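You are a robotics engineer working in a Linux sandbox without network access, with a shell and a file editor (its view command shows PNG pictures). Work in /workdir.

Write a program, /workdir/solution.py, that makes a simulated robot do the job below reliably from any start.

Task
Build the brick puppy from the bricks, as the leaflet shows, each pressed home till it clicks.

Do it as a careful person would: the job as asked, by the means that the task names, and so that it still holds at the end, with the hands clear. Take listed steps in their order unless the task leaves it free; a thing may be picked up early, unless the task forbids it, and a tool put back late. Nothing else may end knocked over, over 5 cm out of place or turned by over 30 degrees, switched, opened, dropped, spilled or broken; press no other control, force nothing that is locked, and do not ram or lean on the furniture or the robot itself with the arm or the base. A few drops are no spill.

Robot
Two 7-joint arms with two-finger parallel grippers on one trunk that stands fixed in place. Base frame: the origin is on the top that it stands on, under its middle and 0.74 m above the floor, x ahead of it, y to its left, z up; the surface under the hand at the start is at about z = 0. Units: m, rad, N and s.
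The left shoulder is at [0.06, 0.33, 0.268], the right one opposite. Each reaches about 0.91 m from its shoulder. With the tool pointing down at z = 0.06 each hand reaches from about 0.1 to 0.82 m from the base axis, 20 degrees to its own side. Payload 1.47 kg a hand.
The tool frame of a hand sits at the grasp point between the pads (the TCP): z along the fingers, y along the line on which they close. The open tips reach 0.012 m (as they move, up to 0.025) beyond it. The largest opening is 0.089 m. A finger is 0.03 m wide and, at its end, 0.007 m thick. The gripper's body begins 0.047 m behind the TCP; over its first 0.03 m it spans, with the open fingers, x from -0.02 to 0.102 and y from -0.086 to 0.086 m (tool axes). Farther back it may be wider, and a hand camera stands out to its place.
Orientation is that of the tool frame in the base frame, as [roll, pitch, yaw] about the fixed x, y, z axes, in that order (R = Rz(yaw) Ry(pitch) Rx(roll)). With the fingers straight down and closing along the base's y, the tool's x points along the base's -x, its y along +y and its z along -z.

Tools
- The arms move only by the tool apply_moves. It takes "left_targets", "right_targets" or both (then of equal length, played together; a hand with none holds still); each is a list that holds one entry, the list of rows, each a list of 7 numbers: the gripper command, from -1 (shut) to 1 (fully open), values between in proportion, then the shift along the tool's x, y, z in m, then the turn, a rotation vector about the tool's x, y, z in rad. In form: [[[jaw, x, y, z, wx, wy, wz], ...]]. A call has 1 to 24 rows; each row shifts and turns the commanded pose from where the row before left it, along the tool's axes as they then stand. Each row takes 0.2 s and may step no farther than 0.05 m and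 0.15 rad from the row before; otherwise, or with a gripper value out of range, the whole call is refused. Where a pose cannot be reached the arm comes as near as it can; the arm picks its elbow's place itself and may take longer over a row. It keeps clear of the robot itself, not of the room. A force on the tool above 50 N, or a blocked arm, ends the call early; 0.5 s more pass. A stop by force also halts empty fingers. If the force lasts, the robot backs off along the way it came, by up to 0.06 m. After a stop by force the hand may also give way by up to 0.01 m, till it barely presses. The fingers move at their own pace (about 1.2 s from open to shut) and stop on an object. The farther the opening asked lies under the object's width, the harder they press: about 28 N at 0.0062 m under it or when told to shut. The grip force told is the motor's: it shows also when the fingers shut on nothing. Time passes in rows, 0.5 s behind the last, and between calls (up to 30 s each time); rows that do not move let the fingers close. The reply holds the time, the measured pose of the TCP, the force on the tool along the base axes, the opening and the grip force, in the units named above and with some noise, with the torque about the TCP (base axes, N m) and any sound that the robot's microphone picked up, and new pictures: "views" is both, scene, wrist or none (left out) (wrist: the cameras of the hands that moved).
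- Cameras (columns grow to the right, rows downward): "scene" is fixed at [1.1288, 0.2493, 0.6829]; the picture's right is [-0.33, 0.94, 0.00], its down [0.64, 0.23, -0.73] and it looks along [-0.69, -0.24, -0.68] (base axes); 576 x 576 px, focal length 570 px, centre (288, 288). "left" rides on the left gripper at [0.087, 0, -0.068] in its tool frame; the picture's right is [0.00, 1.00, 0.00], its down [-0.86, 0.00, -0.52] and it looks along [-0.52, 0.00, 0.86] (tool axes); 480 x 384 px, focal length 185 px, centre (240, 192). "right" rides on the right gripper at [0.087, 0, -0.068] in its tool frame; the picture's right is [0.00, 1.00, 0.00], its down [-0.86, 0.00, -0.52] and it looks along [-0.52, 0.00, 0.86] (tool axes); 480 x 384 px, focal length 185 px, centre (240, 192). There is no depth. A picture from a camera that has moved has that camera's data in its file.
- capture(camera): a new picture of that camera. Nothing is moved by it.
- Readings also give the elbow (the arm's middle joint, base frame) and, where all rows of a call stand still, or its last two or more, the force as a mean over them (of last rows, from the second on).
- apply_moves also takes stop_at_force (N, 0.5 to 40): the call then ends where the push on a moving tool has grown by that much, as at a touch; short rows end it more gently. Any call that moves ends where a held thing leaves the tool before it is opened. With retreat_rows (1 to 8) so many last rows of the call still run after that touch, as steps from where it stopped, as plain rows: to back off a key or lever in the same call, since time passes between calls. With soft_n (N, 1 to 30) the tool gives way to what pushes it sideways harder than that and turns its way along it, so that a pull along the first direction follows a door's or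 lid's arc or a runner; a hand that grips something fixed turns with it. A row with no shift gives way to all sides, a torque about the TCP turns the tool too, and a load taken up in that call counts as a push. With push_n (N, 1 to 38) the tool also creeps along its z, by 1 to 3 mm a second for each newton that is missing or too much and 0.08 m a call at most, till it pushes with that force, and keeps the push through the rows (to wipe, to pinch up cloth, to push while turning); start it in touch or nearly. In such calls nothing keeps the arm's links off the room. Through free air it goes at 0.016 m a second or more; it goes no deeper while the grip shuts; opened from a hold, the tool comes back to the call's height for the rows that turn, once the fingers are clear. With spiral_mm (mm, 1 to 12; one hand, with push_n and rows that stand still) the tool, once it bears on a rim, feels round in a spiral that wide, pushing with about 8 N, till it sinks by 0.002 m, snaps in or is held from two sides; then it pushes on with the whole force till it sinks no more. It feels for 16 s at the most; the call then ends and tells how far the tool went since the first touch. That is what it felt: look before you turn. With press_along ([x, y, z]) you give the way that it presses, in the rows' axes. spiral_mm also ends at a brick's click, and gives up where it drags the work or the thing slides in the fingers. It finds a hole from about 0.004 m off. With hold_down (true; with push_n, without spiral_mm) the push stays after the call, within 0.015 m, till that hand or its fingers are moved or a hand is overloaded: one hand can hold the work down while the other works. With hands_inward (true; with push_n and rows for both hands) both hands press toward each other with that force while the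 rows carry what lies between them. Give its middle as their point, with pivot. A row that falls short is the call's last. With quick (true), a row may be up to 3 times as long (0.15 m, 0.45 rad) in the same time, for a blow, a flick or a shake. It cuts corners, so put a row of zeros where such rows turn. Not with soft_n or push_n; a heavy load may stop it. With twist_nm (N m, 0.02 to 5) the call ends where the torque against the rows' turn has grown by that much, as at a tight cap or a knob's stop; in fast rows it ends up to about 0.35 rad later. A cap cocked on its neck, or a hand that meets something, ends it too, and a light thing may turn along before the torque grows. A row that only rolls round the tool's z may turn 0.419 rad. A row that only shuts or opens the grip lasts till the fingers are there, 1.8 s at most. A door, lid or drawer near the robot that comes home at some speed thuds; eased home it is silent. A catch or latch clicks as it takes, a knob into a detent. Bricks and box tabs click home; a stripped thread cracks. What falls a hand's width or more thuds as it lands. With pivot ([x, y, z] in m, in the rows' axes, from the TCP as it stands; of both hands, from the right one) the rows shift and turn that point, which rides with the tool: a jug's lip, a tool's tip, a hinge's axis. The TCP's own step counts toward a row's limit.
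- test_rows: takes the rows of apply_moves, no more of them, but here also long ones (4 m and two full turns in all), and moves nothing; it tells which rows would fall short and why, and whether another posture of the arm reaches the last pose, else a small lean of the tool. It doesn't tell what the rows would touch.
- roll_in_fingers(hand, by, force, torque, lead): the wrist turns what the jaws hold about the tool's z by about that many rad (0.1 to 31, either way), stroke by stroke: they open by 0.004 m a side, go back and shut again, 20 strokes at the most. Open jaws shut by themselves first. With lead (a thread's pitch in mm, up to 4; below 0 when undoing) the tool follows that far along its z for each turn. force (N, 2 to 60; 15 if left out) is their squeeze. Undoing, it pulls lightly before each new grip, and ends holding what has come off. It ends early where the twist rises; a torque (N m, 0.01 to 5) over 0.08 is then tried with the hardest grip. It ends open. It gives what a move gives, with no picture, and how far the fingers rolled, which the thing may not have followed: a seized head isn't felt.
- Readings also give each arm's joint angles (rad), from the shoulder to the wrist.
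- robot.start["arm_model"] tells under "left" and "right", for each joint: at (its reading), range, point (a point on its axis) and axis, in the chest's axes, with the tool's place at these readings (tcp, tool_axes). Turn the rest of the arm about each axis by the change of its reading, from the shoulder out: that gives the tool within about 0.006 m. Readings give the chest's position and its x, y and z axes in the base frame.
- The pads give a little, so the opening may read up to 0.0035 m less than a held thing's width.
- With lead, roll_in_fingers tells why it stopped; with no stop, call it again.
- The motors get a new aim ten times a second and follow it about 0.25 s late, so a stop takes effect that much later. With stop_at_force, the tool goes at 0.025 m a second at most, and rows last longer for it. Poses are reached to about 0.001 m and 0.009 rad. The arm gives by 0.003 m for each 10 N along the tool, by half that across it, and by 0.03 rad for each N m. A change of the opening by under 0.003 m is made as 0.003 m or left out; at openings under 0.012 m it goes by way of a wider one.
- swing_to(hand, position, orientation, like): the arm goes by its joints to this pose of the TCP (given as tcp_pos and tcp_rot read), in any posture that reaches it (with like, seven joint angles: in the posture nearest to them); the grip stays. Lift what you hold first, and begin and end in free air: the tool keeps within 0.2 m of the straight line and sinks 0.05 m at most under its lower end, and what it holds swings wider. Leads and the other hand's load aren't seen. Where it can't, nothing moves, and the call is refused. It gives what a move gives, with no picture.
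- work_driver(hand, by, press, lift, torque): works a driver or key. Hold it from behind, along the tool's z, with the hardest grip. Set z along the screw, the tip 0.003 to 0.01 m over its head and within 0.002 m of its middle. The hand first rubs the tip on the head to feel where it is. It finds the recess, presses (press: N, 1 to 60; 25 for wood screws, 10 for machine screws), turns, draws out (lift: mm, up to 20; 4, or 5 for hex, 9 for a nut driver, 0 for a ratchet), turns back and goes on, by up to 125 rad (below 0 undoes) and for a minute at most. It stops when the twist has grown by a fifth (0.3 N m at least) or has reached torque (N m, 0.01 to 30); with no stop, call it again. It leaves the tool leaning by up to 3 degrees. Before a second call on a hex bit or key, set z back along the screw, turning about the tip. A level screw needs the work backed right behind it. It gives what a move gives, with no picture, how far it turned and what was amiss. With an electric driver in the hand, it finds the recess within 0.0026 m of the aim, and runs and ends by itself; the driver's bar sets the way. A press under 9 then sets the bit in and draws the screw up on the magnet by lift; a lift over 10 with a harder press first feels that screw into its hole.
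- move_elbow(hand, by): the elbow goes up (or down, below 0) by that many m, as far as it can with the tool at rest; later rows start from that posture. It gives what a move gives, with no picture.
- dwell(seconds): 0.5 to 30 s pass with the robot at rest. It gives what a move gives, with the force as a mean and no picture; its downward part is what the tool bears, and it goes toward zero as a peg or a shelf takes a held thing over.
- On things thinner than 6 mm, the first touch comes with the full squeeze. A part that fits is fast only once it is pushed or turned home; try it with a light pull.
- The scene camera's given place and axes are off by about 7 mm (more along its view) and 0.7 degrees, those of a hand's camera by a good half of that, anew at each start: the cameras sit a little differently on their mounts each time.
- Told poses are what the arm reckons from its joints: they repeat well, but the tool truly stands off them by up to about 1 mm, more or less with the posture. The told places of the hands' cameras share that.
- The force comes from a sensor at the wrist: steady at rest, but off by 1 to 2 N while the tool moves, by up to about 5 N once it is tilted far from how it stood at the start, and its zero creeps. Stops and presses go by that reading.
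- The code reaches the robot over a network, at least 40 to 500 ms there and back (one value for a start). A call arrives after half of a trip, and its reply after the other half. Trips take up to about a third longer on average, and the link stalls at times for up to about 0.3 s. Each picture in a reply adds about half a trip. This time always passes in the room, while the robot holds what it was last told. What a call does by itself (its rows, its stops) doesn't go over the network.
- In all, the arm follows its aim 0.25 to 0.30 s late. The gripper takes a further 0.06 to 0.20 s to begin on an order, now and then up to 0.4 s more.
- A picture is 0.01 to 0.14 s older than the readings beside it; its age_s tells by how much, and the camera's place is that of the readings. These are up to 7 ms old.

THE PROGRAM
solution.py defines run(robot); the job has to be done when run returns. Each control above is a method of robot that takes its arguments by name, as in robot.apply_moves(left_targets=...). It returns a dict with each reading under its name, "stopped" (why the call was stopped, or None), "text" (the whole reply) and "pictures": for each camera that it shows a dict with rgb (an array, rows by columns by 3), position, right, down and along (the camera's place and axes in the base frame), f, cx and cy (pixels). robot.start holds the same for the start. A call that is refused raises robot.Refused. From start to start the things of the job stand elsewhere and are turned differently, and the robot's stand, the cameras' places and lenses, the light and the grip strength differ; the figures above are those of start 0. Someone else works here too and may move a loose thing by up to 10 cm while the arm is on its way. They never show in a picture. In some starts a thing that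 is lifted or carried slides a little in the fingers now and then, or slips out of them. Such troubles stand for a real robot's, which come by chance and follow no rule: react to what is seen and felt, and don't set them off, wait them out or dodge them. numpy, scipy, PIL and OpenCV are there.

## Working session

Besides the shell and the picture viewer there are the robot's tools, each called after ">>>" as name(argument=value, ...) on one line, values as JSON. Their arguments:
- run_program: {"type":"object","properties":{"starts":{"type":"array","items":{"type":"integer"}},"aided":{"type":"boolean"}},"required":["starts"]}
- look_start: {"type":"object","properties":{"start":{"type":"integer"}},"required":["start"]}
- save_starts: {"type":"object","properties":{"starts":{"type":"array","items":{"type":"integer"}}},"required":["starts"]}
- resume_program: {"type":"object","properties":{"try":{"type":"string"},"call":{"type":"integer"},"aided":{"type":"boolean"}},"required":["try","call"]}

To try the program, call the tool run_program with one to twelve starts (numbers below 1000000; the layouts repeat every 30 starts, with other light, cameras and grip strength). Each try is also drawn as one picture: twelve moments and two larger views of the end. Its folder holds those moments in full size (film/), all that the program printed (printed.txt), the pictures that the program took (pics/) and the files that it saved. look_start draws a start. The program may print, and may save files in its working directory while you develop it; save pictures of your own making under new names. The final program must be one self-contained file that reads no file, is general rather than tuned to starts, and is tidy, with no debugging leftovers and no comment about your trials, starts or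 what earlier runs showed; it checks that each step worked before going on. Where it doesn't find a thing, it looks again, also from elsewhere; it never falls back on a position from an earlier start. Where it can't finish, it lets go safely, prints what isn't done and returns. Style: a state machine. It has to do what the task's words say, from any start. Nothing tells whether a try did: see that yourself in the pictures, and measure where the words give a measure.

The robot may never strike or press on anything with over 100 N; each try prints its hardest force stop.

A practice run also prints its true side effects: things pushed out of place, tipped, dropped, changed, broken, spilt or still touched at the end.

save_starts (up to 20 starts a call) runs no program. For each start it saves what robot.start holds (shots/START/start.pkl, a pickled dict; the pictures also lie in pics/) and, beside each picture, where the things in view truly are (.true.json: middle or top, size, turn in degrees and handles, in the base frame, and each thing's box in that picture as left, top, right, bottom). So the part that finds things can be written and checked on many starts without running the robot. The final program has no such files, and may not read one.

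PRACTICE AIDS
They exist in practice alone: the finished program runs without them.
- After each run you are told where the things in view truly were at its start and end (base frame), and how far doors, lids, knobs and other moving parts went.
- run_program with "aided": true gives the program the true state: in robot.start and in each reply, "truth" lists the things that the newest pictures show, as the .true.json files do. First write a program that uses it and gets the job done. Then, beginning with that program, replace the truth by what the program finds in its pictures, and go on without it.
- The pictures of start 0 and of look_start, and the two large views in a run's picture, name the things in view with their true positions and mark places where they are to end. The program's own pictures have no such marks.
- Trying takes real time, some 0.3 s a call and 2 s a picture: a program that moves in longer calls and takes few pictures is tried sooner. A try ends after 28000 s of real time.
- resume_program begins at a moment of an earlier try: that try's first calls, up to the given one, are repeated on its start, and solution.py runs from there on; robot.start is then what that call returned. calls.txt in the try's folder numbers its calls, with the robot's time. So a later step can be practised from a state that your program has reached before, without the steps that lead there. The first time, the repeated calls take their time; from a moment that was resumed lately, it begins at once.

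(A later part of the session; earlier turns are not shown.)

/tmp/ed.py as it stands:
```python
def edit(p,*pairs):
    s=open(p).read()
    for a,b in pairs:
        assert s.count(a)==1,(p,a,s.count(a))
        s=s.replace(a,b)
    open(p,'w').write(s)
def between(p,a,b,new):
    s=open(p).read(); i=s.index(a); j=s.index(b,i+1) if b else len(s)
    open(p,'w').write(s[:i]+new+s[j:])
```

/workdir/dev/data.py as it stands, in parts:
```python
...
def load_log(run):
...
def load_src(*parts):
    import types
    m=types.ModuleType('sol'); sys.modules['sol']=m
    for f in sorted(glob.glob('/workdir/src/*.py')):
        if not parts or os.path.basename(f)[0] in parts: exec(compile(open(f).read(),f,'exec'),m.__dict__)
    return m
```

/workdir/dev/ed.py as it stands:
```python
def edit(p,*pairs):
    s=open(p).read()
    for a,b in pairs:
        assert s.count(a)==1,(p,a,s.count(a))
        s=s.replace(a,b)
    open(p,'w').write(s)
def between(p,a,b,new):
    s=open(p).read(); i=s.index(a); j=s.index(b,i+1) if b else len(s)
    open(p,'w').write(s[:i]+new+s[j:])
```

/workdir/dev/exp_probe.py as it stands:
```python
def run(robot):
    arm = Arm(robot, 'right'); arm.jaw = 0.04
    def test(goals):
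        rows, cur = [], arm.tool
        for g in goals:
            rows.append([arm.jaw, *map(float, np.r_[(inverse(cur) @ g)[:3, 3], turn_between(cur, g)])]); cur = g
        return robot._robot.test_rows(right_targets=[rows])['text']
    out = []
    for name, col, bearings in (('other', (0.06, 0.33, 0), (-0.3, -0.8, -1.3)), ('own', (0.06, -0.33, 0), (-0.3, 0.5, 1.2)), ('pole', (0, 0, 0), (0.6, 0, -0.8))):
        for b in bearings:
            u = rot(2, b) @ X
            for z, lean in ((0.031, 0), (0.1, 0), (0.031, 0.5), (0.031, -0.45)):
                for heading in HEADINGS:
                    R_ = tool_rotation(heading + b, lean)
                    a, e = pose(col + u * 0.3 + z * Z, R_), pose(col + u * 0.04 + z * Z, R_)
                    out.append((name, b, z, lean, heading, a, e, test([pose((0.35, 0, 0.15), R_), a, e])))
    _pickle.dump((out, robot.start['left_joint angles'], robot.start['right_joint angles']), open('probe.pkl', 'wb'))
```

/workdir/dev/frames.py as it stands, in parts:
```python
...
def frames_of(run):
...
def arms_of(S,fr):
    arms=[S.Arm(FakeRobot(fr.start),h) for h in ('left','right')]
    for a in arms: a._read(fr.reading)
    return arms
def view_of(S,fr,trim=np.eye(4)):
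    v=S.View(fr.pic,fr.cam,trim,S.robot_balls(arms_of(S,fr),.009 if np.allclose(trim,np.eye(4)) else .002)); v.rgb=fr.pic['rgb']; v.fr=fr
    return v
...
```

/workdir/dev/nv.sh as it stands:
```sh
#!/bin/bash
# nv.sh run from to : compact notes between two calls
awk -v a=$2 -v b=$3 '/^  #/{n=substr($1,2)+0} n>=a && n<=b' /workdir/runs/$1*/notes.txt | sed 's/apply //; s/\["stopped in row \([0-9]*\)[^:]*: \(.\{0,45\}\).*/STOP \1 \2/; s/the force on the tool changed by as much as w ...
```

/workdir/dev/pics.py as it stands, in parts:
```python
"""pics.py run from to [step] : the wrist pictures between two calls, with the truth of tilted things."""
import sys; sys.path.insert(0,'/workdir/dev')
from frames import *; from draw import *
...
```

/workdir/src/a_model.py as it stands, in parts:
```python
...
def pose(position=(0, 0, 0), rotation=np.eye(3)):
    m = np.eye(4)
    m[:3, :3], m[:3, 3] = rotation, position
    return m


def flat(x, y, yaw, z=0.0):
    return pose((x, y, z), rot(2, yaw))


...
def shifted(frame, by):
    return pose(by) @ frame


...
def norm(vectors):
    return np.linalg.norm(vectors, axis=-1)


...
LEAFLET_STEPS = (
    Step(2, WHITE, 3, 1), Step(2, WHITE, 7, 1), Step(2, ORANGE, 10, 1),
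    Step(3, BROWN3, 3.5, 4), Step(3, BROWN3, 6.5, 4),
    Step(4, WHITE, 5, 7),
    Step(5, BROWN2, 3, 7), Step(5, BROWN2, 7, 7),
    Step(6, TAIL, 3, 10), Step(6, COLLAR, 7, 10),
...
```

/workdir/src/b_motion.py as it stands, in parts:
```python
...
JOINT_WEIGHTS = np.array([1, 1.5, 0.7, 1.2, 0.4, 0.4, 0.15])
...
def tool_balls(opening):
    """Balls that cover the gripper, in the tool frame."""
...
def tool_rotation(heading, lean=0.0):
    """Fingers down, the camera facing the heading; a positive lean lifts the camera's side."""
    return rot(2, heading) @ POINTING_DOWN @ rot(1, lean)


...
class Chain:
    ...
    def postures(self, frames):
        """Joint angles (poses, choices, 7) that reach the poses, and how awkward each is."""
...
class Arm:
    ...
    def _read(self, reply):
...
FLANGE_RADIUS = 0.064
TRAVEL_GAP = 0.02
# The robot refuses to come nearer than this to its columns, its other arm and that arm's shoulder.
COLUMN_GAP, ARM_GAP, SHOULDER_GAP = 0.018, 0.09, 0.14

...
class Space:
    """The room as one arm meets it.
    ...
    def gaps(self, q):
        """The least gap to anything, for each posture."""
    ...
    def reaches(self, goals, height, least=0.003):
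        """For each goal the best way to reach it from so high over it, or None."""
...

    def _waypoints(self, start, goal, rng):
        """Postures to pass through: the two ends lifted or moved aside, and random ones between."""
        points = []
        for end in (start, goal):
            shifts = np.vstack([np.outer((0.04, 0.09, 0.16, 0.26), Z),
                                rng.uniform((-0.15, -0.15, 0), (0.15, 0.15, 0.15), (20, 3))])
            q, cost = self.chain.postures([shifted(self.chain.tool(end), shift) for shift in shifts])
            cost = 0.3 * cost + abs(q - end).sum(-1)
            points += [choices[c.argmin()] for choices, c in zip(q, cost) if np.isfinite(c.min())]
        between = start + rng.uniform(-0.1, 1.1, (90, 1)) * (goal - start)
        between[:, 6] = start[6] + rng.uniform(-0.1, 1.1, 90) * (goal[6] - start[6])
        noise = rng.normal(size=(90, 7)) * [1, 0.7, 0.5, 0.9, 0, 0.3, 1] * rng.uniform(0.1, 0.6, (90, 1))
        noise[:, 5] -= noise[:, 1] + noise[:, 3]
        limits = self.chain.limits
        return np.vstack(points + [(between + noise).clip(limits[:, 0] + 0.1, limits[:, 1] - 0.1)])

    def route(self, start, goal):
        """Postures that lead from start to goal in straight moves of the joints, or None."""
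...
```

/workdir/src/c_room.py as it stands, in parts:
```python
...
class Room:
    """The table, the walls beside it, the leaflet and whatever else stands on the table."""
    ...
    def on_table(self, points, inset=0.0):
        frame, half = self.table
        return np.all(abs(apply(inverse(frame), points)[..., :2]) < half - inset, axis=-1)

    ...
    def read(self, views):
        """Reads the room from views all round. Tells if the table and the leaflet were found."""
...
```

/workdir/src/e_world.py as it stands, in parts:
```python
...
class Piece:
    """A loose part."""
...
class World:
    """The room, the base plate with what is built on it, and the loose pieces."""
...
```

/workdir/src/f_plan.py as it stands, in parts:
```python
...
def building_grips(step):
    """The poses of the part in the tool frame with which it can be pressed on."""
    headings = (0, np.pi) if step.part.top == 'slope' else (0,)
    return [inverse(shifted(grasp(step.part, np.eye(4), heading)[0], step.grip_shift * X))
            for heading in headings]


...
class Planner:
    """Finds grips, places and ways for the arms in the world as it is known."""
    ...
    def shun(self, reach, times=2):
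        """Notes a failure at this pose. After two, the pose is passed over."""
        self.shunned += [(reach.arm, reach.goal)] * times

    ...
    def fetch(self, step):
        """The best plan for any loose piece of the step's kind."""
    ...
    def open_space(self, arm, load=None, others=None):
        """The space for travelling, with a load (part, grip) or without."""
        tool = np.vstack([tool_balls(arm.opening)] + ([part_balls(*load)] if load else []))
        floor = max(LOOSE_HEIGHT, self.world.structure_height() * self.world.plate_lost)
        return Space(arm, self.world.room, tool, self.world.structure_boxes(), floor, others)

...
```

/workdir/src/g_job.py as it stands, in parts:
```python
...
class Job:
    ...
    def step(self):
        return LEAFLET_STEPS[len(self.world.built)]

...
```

View /workdir/v/m.png

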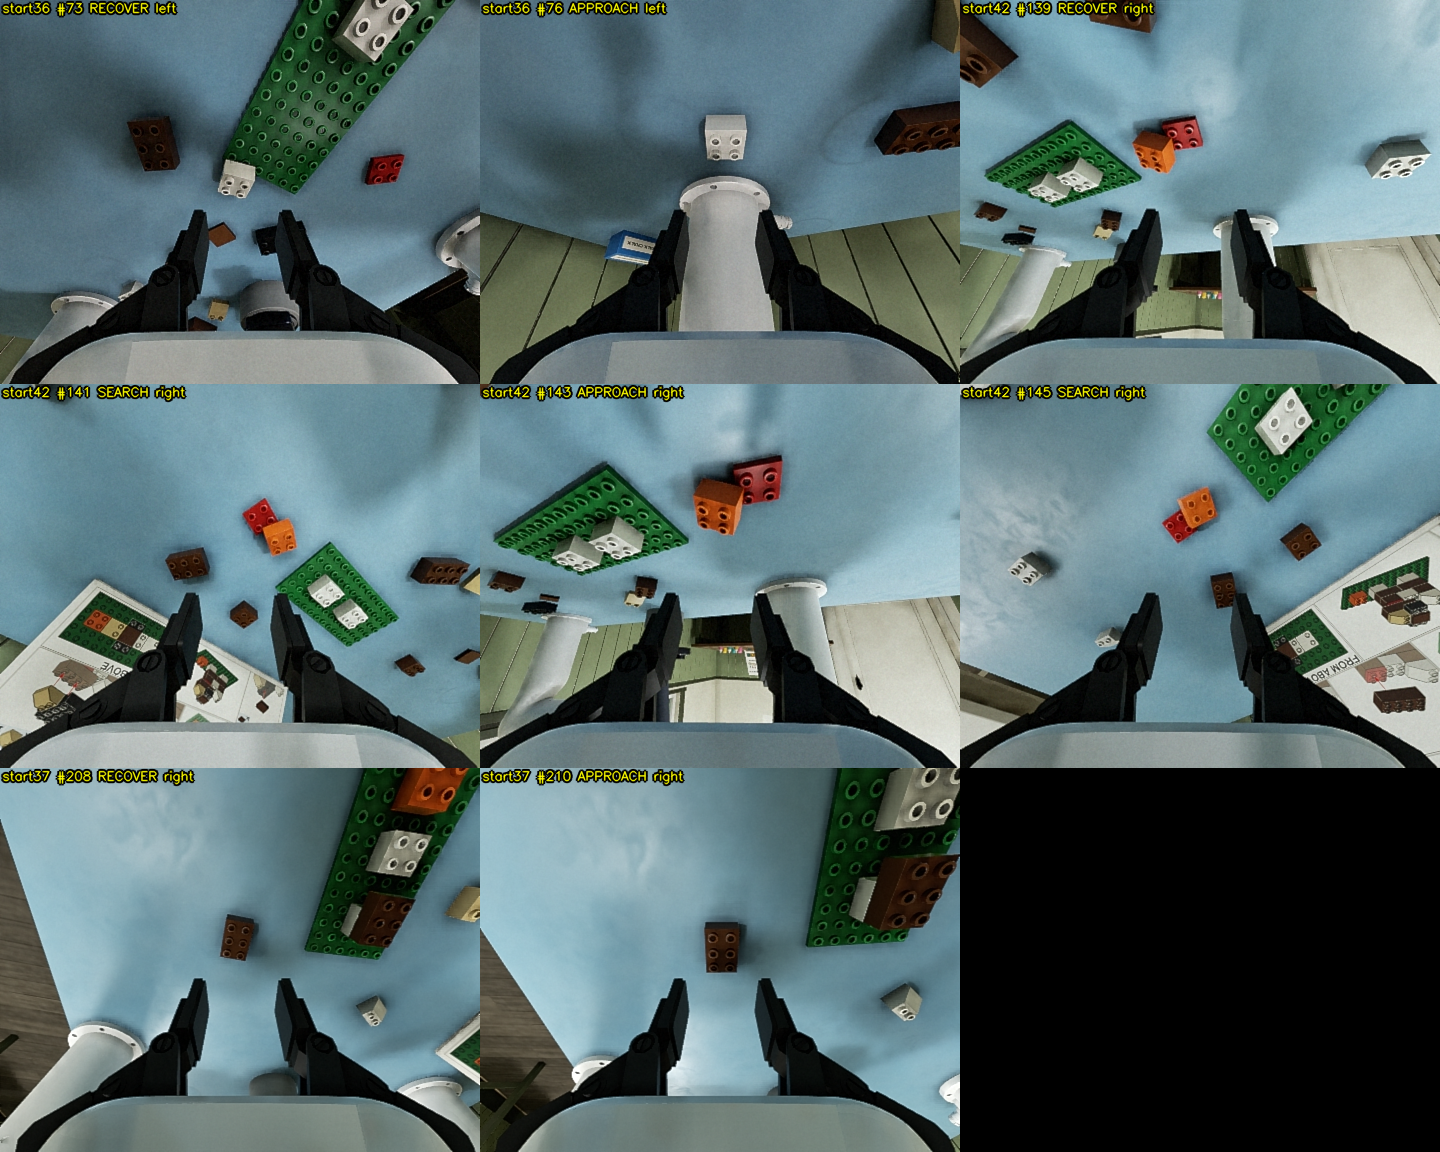

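```bash
cd /workdir && dev/nv.sh 016_start40 338 412 | grep -v "SAW find\|STATE CHOOSE\|STATE RECOVER" | cut -c1-210 | head -90; grep -h REFUSED runs/016*/notes.txt | sed 's/#[0-9]*//' | cut -c1-150| sort | uniq -c
```

```text
  #338 R 561.0  [.3302 -.1156 .0968] F [-1.3 -0.1 15.8] w .0315 ['heard: click']
  #339 R 562.6  [.3299 -.1168 .0968] F [-0.1 0.7 1.1] w .0315 
STATE CHECK 8 white slope 
  #340 R 563.4  [.3299 -.1167 .0969] F [-0.3 0.1 0.7] w .0315 
SAW held [-0.  -0.1  0. ]
BIAS 8 R [ 0.   -0.06  0.3 ] [ 2.  1. -3.]
  #341 R 565.4  [0.33 -.1167 .0968] F [0.1 0.0 0.3] w .0464 
  #342 R 566.5  [.3303 -.1165 .1515] F [0.2 0.5 0.0] w .0464 
  #343 R 567.3  [.3304 -.1164 .1512] F [0.1 0.4 -0.1] w .0464 
SAW confirm True
STATE APPROACH 9 red 2x2 plate 
SETBACK there was no way to the red 2x2 plate
  #344 L 570.2  [.3917 .1893 .3478] F [0.0 -0.2 -0.2] w .0464 
  #345 L 570.9  [.3917 .1893 .3478] F [0.1 -0.3 -0.3] w .0464 
SAW scan []
STATE APPROACH 9 red 2x2 plate 
SETBACK there was no way to the red 2x2 plate
  #346 L 575.6  [.3917 .1893 .3478] F [0.1 -0.2 -0.3] w .0464 
  #347 L 576.3  [.3917 .1893 .3478] F [0.0 -0.2 -0.3] w .0464 
SAW scan []
STATE APPROACH 9 red 2x2 plate 
  #348 swing R 581.6  [.4131 -.2583 .3478] F [-0.1 0.6 0.1] w .0464 
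  #349 swing L 584.6  [.1382 .0677 .3283] F [0.0 -0.3 -0.4] w .0464 
  #350 swing L 586.6  [-.0373 .1598 .2903] F [-0.1 -0.1 -0.2] w .0464 
  #351 swing L 588.6  [-.0906 .1129 .0961] F [0.0 -0.1 -0.1] w .0464 
  #352 L 589.4  [-.0905 .1129 .0962] F [0.1 0.0 -0.1] w .0464 
SAW scan [('brown tile' 0.01 .095 0.0) ('red 2x2 plate' -0.09 .114 0.0)]
STATE GRASP 9 red 2x2 plate 
  #353 L 591.9  [-.0901 .1151 .0621] F [-0.4 -0.1 -0.1] w .0464 
  #354 L 593.9 t6 [-.0901 .1141 .0294] F [0.0 -0.1 -0.1] w .0464 
  #355 L 596.1 t3 [-.0901 .1142 .0231] F [-0.2 -0.5 0.3] w .0464 STOP 8 touch
  #356 L 597.0  [-.0894 .1143 .0258] F [-0.2 -0.2 -0.2] w .0464 
  #357 L 598.4  [-.0897 .1142 .0259] F [-0.3 -0.2 0.0] w .0315 
  #358 L 599.2  [-.0897 .1142 .0259] F [-0.3 -0.2 -0.1] w .0315 
SAW gripped [-1.  -0.1 25.6]
  #359 L 600.5  [-.0897 .1145 .0767] F [0.0 0.0 -0.4] w .0315 
STATE CARRY 9 red 2x2 plate 
SETBACK the red 2x2 plate did not get to its place
  #360 L 604.1  [-.089 .1143 .1771] F [-0.2 -0.2 -0.4] w .0315 
STATE SET_DOWN 9 red 2x2 plate 
  #361 swing L 605.6  [-.1788 .1392 .0705] F [0.0 -0.3 0.2] w .0315 
  #362 L 607.6 t4 [-.1789 .1403 .0371] F [0.0 -0.2 -0.1] w .0315 
  #363 L 611.1 t3 [-.1793 .1398 .0259] F [-0.1 -0.1 0.5] w .0315 STOP 15 touch
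  #364 L 612.5  [-.1793 .1398 .0259] F [0.0 -0.1 0.0] w .0456 
  #365 L 613.8  [-.1785 .1403 .0962] F [-0.2 0.0 0.1] w .0456 
  #366 L 614.6  [-.1785 .1402 .0958] F [-0.1 0.0 -0.1] w .0456 
SAW scan [('red 2x2 plate' -.179 0.14 0.0)]
STATE APPROACH 9 red 2x2 plate 
  #367 swing L 617.6  [-.1788 .1391 .0956] F [-0.1 -0.1 -0.2] w .0456 
  #368 L 618.4  [-.1787 .139 .0956] F [-0.2 -0.1 -0.3] w .0456 
SAW scan [('red 2x2 plate' -.179 0.14 0.0)]
STATE GRASP 9 red 2x2 plate 
  #369 L 621.5  [-.1794 .1402 .0622] F [0.2 0.1 -0.1] w .0456 
  #370 L 623.5 t6 [-.1799 .1404 0.03] F [0.0 -0.1 -0.2] w .0456 
  #371 L 625.8 t3 [-.1799 .1402 .0234] F [0.3 -0.1 0.5] w .0456 STOP 9 touch
  #372 L 626.6  [-.1791 .1402 .0262] F [-0.4 0.0 -0.6] w .0456 
  #373 L 628.2  [-.1792 .1399 .0267] F [-0.1 0.1 -0.1] w .0315 
  #374 L 629.0  [-.1792 .1399 .0267] F [0.1 0.0 -0.1] w .0315 
SAW gripped [-1.5  0.1 26.3]
  #375 L 630.3  [-.1784 .1401 .0765] F [-0.1 0.2 -0.5] w .0315 
STATE CARRY 9 red 2x2 plate 
SETBACK the red 2x2 plate did not get to its place
  #376 L 633.9  [-.1788 .1399 .1773] F [0.0 -0.2 -0.2] w .0315 
STATE SET_DOWN 9 red 2x2 plate 
  #377 swing L 635.8  [-.2989 .1389 .0708] F [-0.3 -0.2 0.0] w .0315 
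  #378 L 637.8 t4 [-.2988 .1387 .039] F [-0.1 -0.1 -0.4] w .0315 
  #379 L 641.5 t3 [-.2991 .1381 .0266] F [-0.1 -0.1 0.0] w .0315 STOP 15 touch
  #380 L 642.8  [-.2991 .1381 .0266] F [-0.1 -0.1 -0.2] w .0456 
  #381 L 644.2  [-.2982 .1381 .0966] F [-0.1 0.1 -0.5] w .0456 
  #382 L 645.0  [-.2983 .138 .0963] F [0.0 0.0 -0.2] w .0456 
SAW scan [('red 2x2 plate' -.299 .139 0.0)]
STATE APPROACH 9 red 2x2 plate 
SETBACK there was no way to the red 2x2 plate
  #383 R 650.0  [.4132 -.2585 .3474] F [-0.2 0.3 0.0] w .0464 
  #384 R 650.8  [.4132 -.2585 .3474] F [-0.2 0.3 -0.1] w .0464 
SAW scan []
STATE APPROACH 9 red 2x2 plate 
SETBACK there was no way to the red 2x2 plate
  #385 R 656.3  [.4132 -.2585 .3474] F [-0.2 0.2 0.0] w .0464 
  #386 R 657.1  [.4132 -.2585 .3474] F [-0.4 0.4 0.0] w .0464 
SAW scan []
STATE APPROACH 9 red 2x2 plate 
SETBACK there was no way to the red 2x2 plate
  #387 R 661.6  [.4132 -.2585 .3474] F [-0.2 0.2 -0.2] w .0464 
  #388 R 662.4  [.4132 -.2585 .3474] F [-0.4 0.2 -0.3] w .0464 
SAW scan []
STATE APPROACH 9 red 2x2 plate 
  #389 swing L 666.7  [-.2983 .138 .0963] F [0.2 -0.1 -0.2] w .0456 
  #390 L 667.5  [-.2983 .138 .0963] F [0.0 -0.1 -0.2] w .0456 
SAW scan [('red 2x2 plate' -.299 .139 0.0)]
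      4    REFUSED swing_to it found no way there; nothing moved
```

```bash
cd /workdir && cat > dev/t_route.py <<'E'
import sys; sys.path.insert(0,'/workdir/dev')
from frames import *
import time
S=load_src()
run='016_start40'; F=frames_of(run); log=load_log(run); calls=[r for n,k,r in log if n not in('note','start')]
V=[view_of(S,f) for f in F if f.state=='SURVEY']
def world_at(c,n):
    arms=arms_of(S,F[1])
    for a in arms: a._read(calls[c-1])
    W=S.World(arms); W.room=room; W.plate=S.flat(.294,-.084,np.radians(137)); W.plate_doubt=.1; W.built=list(S.LEAFLET_STEPS[:n])
    return arms,W,S.Planner(arms,W)
room=S.Room(); room.read(V)
arms,W,P=world_at(359,9); a=arms[0]; step=S.LEAFLET_STEPS[9]; grip=S.building_grips(step)[0]
put=P.put(a,step,grip); print(a.joints,put.joints,sep='\n')
sp=P.open_space(a,(step.part,grip)); print(sp.gaps(np.array([a.joints,put.joints])))
t=time.time(); print(sp.route(a.joints,put.joints),time.time()-t)
for c in (348,349,350,351): print(calls[c-1]['left_joint angles'], sp.gaps(np.array([calls[c-1]['left_joint angles']])))
print(a.chain.limits.T)
arms,W,P=world_at(343,9); W.pieces=[S.Piece(S.COLLAR,S.flat(-.091,.114,np.radians(-165)))]
for k in range(3):
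    pl=P.fetch(step); a=pl.pick.arm; print(a.hand,a.joints,pl.pick.joints,P.open_space(a).gaps(pl.pick.joints[None]),P.open_space(a).route(a.joints,pl.pick.joints) is not None); P.shun(pl.pick)
E
OMP_NUM_THREADS=1 timeout 500 python dev/t_route.py
```

```text
[ 2.08  -0.443  0.119  2.957  0.086  0.625  2.374]
[1.0668 0.0901 0.     2.2179 0.     0.8335 0.3163]
[0.015 0.032]
None 1.2736711502075195
[0.389, -0.394, 0.01, 2.086, 0.003, 1.456, -0.002] [0.12]
[1.082, -0.661, 0.192, 2.311, 0.023, 1.541, 1.127] [0.1339]
[1.794, -0.941, 0.356, 2.538, 0.037, 1.627, 2.243] [0.0759]
[2.117, -0.504, 0.073, 2.929, 0.052, 0.716, 2.395] [0.0343]
[[-3.0543 -2.0246 -3.0543 -0.0524 -3.0543 -1.6581 -3.0543]
 [ 3.0543  2.0595  3.0543  3.1591  3.0543  3.1067  3.0543]]
left [ 0.389 -0.394  0.01   2.086  0.003  1.456 -0.002] [ 2.1809 -0.5078 -0.      2.9292  0.      0.7201 -0.6989] [0.0409] False
left [ 0.389 -0.394  0.01   2.086  0.003  1.456 -0.002] [ 2.1809 -0.5078 -0.      2.9292  0.      0.7201 -2.2697] [0.0364] False
left [ 0.389 -0.394  0.01   2.086  0.003  1.456 -0.002] [ 2.1809 -0.5078 -0.      2.9292  0.      0.7201  2.4427] [0.0409] True
```

```bash
cd /workdir && python - <<'E'
import sys; sys.path.insert(0,'dev')
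from ed import *
between('src/b_motion.py',"    def _waypoints(",None,'''    def _waypoints(self, start, goal):
        """Postures to pass through: the two ends lifted or drawn in, and random ones between."""
        points = []
        for end in (start, goal):
            tool = self.chain.tool(end)
            inward = (self.chain.shoulder - tool[:3, 3]) * [1, 1, 0]
            shifts = np.vstack([np.outer((0.04, 0.09, 0.16, 0.26), Z),
                                RANDOM.uniform((-0.08, -0.08, 0), (0.08, 0.08, 0.3), (24, 3))
                                + RANDOM.uniform(-0.1, 0.4, (24, 1)) * inward])
            q, cost = self.chain.postures([shifted(tool, shift) for shift in shifts])
            cost = 0.3 * cost + abs(q - end).sum(-1)
            points += [choices[c.argmin()] for choices, c in zip(q, cost) if np.isfinite(c.min())]
        mixed = np.array(points)[RANDOM.integers(len(points), size=40)] if points else np.zeros((0, 7))
        for joint in (0, 6):
            share = RANDOM.uniform(-0.4, 1.4, len(mixed)).clip(0, 1)
            mixed[:, joint] = start[joint] + share * (goal[joint] - start[joint])
        between = start + RANDOM.uniform(-0.1, 1.1, (50, 1)) * (goal - start)
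        between[:, 6] = start[6] + RANDOM.uniform(-0.1, 1.1, 50) * (goal[6] - start[6])
        noise = RANDOM.normal(size=(50, 7)) * [1, 0.7, 0.5, 0.9, 0, 0.3, 1] * RANDOM.uniform(0.1, 0.6, (50, 1))
        noise[:, 5] -= noise[:, 1] + noise[:, 3]
        limits = self.chain.limits
        return np.vstack(points + [mixed, (between + noise).clip(limits[:, 0] + 0.1, limits[:, 1] - 0.1)])

    def route(self, start, goal):
        """Postures that lead from start to goal in straight moves of the joints, or None."""
        ends = self.gaps(np.array([start, goal]))

        def margin(q):
            away = norm((q[:, None] - [start, goal]) * JOINT_WEIGHTS)
            eased = ends - 0.003 + 0.02 * (away - 0.1).clip(0)
            return np.minimum(eased.min(-1), max(min(TRAVEL_GAP, ends.max()), 0.008))

        def passable(a, b):
            q = np.linspace(a, b, int(norm((b - a) * JOINT_WEIGHTS) / 0.025) + 3)
            return all(np.all(self.gaps(part) >= margin(part)) for part in (q[2::5], q))

        if passable(start, goal):
            return [goal]
        nodes, known = np.array([start, goal]), {(0, 1): False}
        for _ in range(3):
            more = self._waypoints(start, goal)
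            nodes = np.vstack([nodes, more[self.gaps(more) > margin(more)]])
            lengths = cdist(nodes * JOINT_WEIGHTS, nodes * JOINT_WEIGHTS) + 0.15
            for i, j in known:
                if not known[i, j]:
                    lengths[i, j] = lengths[j, i] = np.inf
            for _ in range(400):
                before = dijkstra(lengths, indices=0, return_predecessors=True)[1]
                path = [1]
                while path[0] > 0:
                    path.insert(0, before[path[0]])
                if path[0] < 0:
                    break
                legs = list(zip(path, path[1:]))
                for i, j in [legs[0], legs[-1]] + legs[1:-1]:
                    if (i, j) not in known:
                        known[i, j] = passable(nodes[i], nodes[j])
                    if not known[i, j]:
                        lengths[i, j] = lengths[j, i] = np.inf
                        break
                else:
                    return list(nodes[path[1:]])
        return None
''')
edit('src/b_motion.py',("TRAVEL_GAP = 0.02\n","TRAVEL_GAP = 0.02\nRANDOM = np.random.default_rng(0)\n"))
E
cat >> dev/t_route.py <<'E'
rng=np.random.default_rng(1); res=[]
for k in range(40):
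    a=arms[k%2]; sp=P.open_space(a,(step.part,grip)); put=P.put(a,step,grip)
    while True:
        p=rng.uniform((-.3,-.6,.03),(.2,.6,.03))
        r=S.Space(a,room,S.tool_balls(.046)).reaches([S.pose(p,S.tool_rotation(rng.uniform(0,6.3)))],.05)[0]
        if r and room.on_table(p,.03): break
    t=time.time(); w=sp.route(r.joints,put.joints); res.append((w is not None and len(w),time.time()-t))
    if w is None: print(a.hand,p,r.joints,put.joints)
print(np.array(res).T.round(1))
E
OMP_NUM_THREADS=1 timeout 560 python dev/t_route.py | tail -n +4 | grep -v "^\[[0-9 ].*\] \[0"
```

```text
[array([ 1.8916, -0.9082,  0.0725,  2.7903,  0.0596,  1.2571,  2.374 ]), array([ 1.2635, -0.3834, -0.    ,  2.3145,  0.    ,  1.2105,  0.513 ]), array([1.0668, 0.0901, 0.    , 2.2179, 0.    , 0.8335, 0.3163])] 1.4914515018463135
[[-3.0543 -2.0246 -3.0543 -0.0524 -3.0543 -1.6581 -3.0543]
 [ 3.0543  2.0595  3.0543  3.1591  3.0543  3.1067  3.0543]]
left [ 0.389 -0.394  0.01   2.086  0.003  1.456 -0.002] [ 2.1809 -0.5078 -0.      2.9292  0.      0.7201 -0.6989] [0.0409] False
left [ 0.389 -0.394  0.01   2.086  0.003  1.456 -0.002] [ 2.1809 -0.5078 -0.      2.9292  0.      0.7201 -2.2697] [0.0364] True
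left [ 0.389 -0.394  0.01   2.086  0.003  1.456 -0.002] [ 2.1809 -0.5078 -0.      2.9292  0.      0.7201  2.4427] [0.0409] True
left [-0.2802  0.0343  0.03  ] [ 2.4261  0.1713  0.      2.3019  0.      0.6684 -0.3227] [1.0668 0.0901 0.     2.2179 0.     0.8335 0.3163]
left [-0.247   0.1598  0.03  ] [ 2.6354 -0.1201 -0.      2.6588  0.      0.6029 -2.22  ] [1.0668 0.0901 0.     2.2179 0.     0.8335 0.3163]
left [-0.2615 -0.0139  0.03  ] [2.3225 0.2262 0.     2.2251 0.     0.6902 0.0169] [1.0668 0.0901 0.     2.2179 0.     0.8335 0.3163]
right [-0.2916 -0.0077  0.03  ] [ 2.3997  0.2434 -0.      2.2006  0.      0.6976 -2.5403] [ 0.8575 -0.3023 -0.      2.6376  0.      0.8063  1.608 ]
left [-0.228   0.2608  0.03  ] [ 2.7667 -0.3147  0.1547  2.8413  0.083   0.6132  0.5494] [1.0668 0.0901 0.     2.2179 0.     0.8335 0.3163]
left [-0.1614  0.0604  0.03  ] [ 2.2584 -0.127  -0.      2.6662  0.      0.6024  2.2604] [1.0668 0.0901 0.     2.2179 0.     0.8335 0.3163]
right [-0.2013 -0.0274  0.03  ] [2.2831 0.0277 0.     2.489  0.     0.6249 1.5571] [ 0.8575 -0.3023 -0.      2.6376  0.      0.8063  1.608 ]
left [-0.2314  0.0672  0.03  ] [2.4077 0.0061 0.     2.5153 0.     0.6202 0.0952] [1.0668 0.0901 0.     2.2179 0.     0.8335 0.3163]
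left [-0.168  0.257  0.03 ] [ 2.8317 -0.5677 -0.      3.0245  0.      0.6848 -1.7876] [1.0668 0.0901 0.     2.2179 0.     0.8335 0.3163]
left [-0.2291  0.1141  0.03  ] [ 2.5001 -0.0893 -0.      2.6255  0.      0.6054  0.5783] [1.0668 0.0901 0.     2.2179 0.     0.8335 0.3163]
left [-0.2461  0.2822  0.03  ] [ 2.8198 -0.264   0.1806  2.7963  0.0823  0.6067  0.0305] [1.0668 0.0901 0.     2.2179 0.     0.8335 0.3163]
right [-0.2972  0.0138  0.03  ] [2.3753 0.2952 0.     2.1252 0.     0.7212 0.7382] [ 0.8575 -0.3023 -0.      2.6376  0.      0.8063  1.608 ]
left [-0.1572  0.2898  0.03  ] [ 2.7863 -0.6849  0.2411  3.0785  0.2244  0.7463 -1.1855] [1.0668 0.0901 0.     2.2179 0.     0.8335 0.3163]
right [-0.1502 -0.0378  0.03  ] [ 1.7361 -0.1026  0.4667  2.6278  0.0809  0.607   0.9706] [ 0.8575 -0.3023 -0.      2.6376  0.      0.8063  1.608 ]
left [-0.1939  0.1144  0.03  ] [ 2.4376 -0.1789 -0.      2.7195  0.      0.601  -2.8381] [1.0668 0.0901 0.     2.2179 0.     0.8335 0.3163]
right [-0.1833 -0.1161  0.03  ] [ 2.4204 -0.2103 -0.      2.7503  0.      0.6016 -1.053 ] [ 0.8575 -0.3023 -0.      2.6376  0.      0.8063  1.608 ]
right [-0.2223 -0.0704  0.03  ] [ 2.398  -0.0201 -0.      2.5466  0.      0.6151  0.3214] [ 0.8575 -0.3023 -0.      2.6376  0.      0.8063  1.608 ]
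left [-0.2805  0.0152  0.03  ] [ 2.6415  0.2136 -0.2477  2.2516  0.0823  0.6844  3.0138] [1.0668 0.0901 0.     2.2179 0.     0.8335 0.3163]
left [-0.2582  0.1727  0.03  ] [ 2.6825 -0.1075 -0.      2.6454  0.      0.6038 -2.083 ] [1.0668 0.0901 0.     2.2179 0.     0.8335 0.3163]
left [-0.1977  0.1185  0.03  ] [ 2.4542 -0.1781 -0.      2.7187  0.      0.601  -1.7766] [1.0668 0.0901 0.     2.2179 0.     0.8335 0.3163]
right [-0.2579 -0.0482  0.03  ] [2.4164 0.099  0.     2.3987 0.     0.644  2.0014] [ 0.8575 -0.3023 -0.      2.6376  0.      0.8063  1.608 ]
left [-0.228   0.0587  0.03  ] [ 2.386   0.0157  0.      2.5037  0.      0.6222 -2.5024] [1.0668 0.0901 0.     2.2179 0.     0.8335 0.3163]
right [-0.2664  0.1192  0.03  ] [ 2.7936  0.572  -0.6743  1.8506  0.4547  0.8781  2.9025] [ 0.8575 -0.3023 -0.      2.6376  0.      0.8063  1.608 ]
[[0.  2.  0.  2.  0.  0.  1.  2.  0.  1.  0.  0.  0.  2.  0.  2.  2.  1.  4.  1.  0.  1.  0.  0.  0.  0.  0.  0.  1.  0.  0.  1.  0.  2.  0.  0.  0.  0.  2.  1. ]
 [4.6 0.  5.9 0.1 4.1 4.1 0.  0.  4.3 0.  3.7 3.9 4.8 0.  4.1 0.  0.9 0.  0.6 0.  4.9 0.  5.5 5.2 5.8 4.7 5.6 6.1 0.  6.3 5.6 0.  6.1 0.  5.7 5.6 5.8 7.1 0.  0. ]]
```

```bash
cd /workdir && head -12 dev/t_route.py > /tmp/t2.py && cat >> /tmp/t2.py <<'E'
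arms,W,P=world_at(359,9); a=arms[0]; step=S.LEAFLET_STEPS[9]; grip=S.building_grips(step)[0]
sp=P.open_space(a,(step.part,grip)); out=[]
q1,q7=np.meshgrid(np.arange(.6,2.9,.15),np.arange(-3,3.1,.5)); q1=q1.ravel(); q7=q7.ravel()
for q2 in np.arange(-1.4,.1,.2):
  for q4 in np.arange(1.6,3.1,.2):
    for tilt in (-.3,0,.3):
        q6=np.pi-q2-q4+tilt
        q=np.column_stack([q1,0*q1+q2,0*q1,0*q1+q4,0*q1,0*q1+q6,q7]); g=sp.gaps(q); T=a.chain.tool(q[0])
        out.append((g.min(),(g>.02).mean(),q2,q4,q6,tilt,S.norm(T[:2,3]-a.chain.shoulder[:2]),T[2,3]))
out=np.array(sorted(out,reverse=True)); print(out[:14].round(3)); print(out[out[:,5]==0][:8].round(3))
E
OMP_NUM_THREADS=1 timeout 560 python /tmp/t2.py
```

```text
[[ 0.111  1.    -0.8    1.8    2.442  0.3    0.072  0.502]
 [ 0.111  1.    -0.8    1.6    2.642  0.3    0.018  0.546]
 [ 0.111  1.    -0.8    1.6    2.342  0.     0.094  0.557]
 [ 0.111  1.    -0.8    1.6    2.042 -0.3    0.164  0.591]
 [ 0.098  1.    -0.6    1.6    2.442  0.3    0.124  0.531]
 [ 0.096  1.    -0.8    2.     2.242  0.3    0.117  0.448]
 [ 0.095  1.    -0.8    1.8    2.142  0.     0.149  0.513]
 [ 0.068  1.    -1.     2.2    1.942  0.     0.149  0.42 ]
 [ 0.068  1.    -1.     2.     2.442  0.3    0.028  0.462]
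 [ 0.068  1.    -1.     2.     2.142  0.     0.104  0.474]
 [ 0.068  1.    -1.     2.     1.842 -0.3    0.174  0.507]
 [ 0.068  1.    -1.     1.8    2.642  0.3    0.027  0.506]
 [ 0.068  1.    -1.     1.8    2.342  0.     0.05   0.518]
 [ 0.068  1.    -1.     1.8    2.042 -0.3    0.119  0.551]]
[[ 0.111  1.    -0.8    1.6    2.342  0.     0.094  0.557]
 [ 0.095  1.    -0.8    1.8    2.142  0.     0.149  0.513]
 [ 0.068  1.    -1.     2.2    1.942  0.     0.149  0.42 ]
 [ 0.068  1.    -1.     2.     2.142  0.     0.104  0.474]
 [ 0.068  1.    -1.     1.8    2.342  0.     0.05   0.518]
 [ 0.058  1.    -1.     1.6    2.542  0.     0.013  0.55 ]
 [ 0.048  1.    -0.6    1.6    2.142  0.     0.2    0.543]
 [ 0.045  1.    -1.     2.4    1.742  0.     0.182  0.358]]
```

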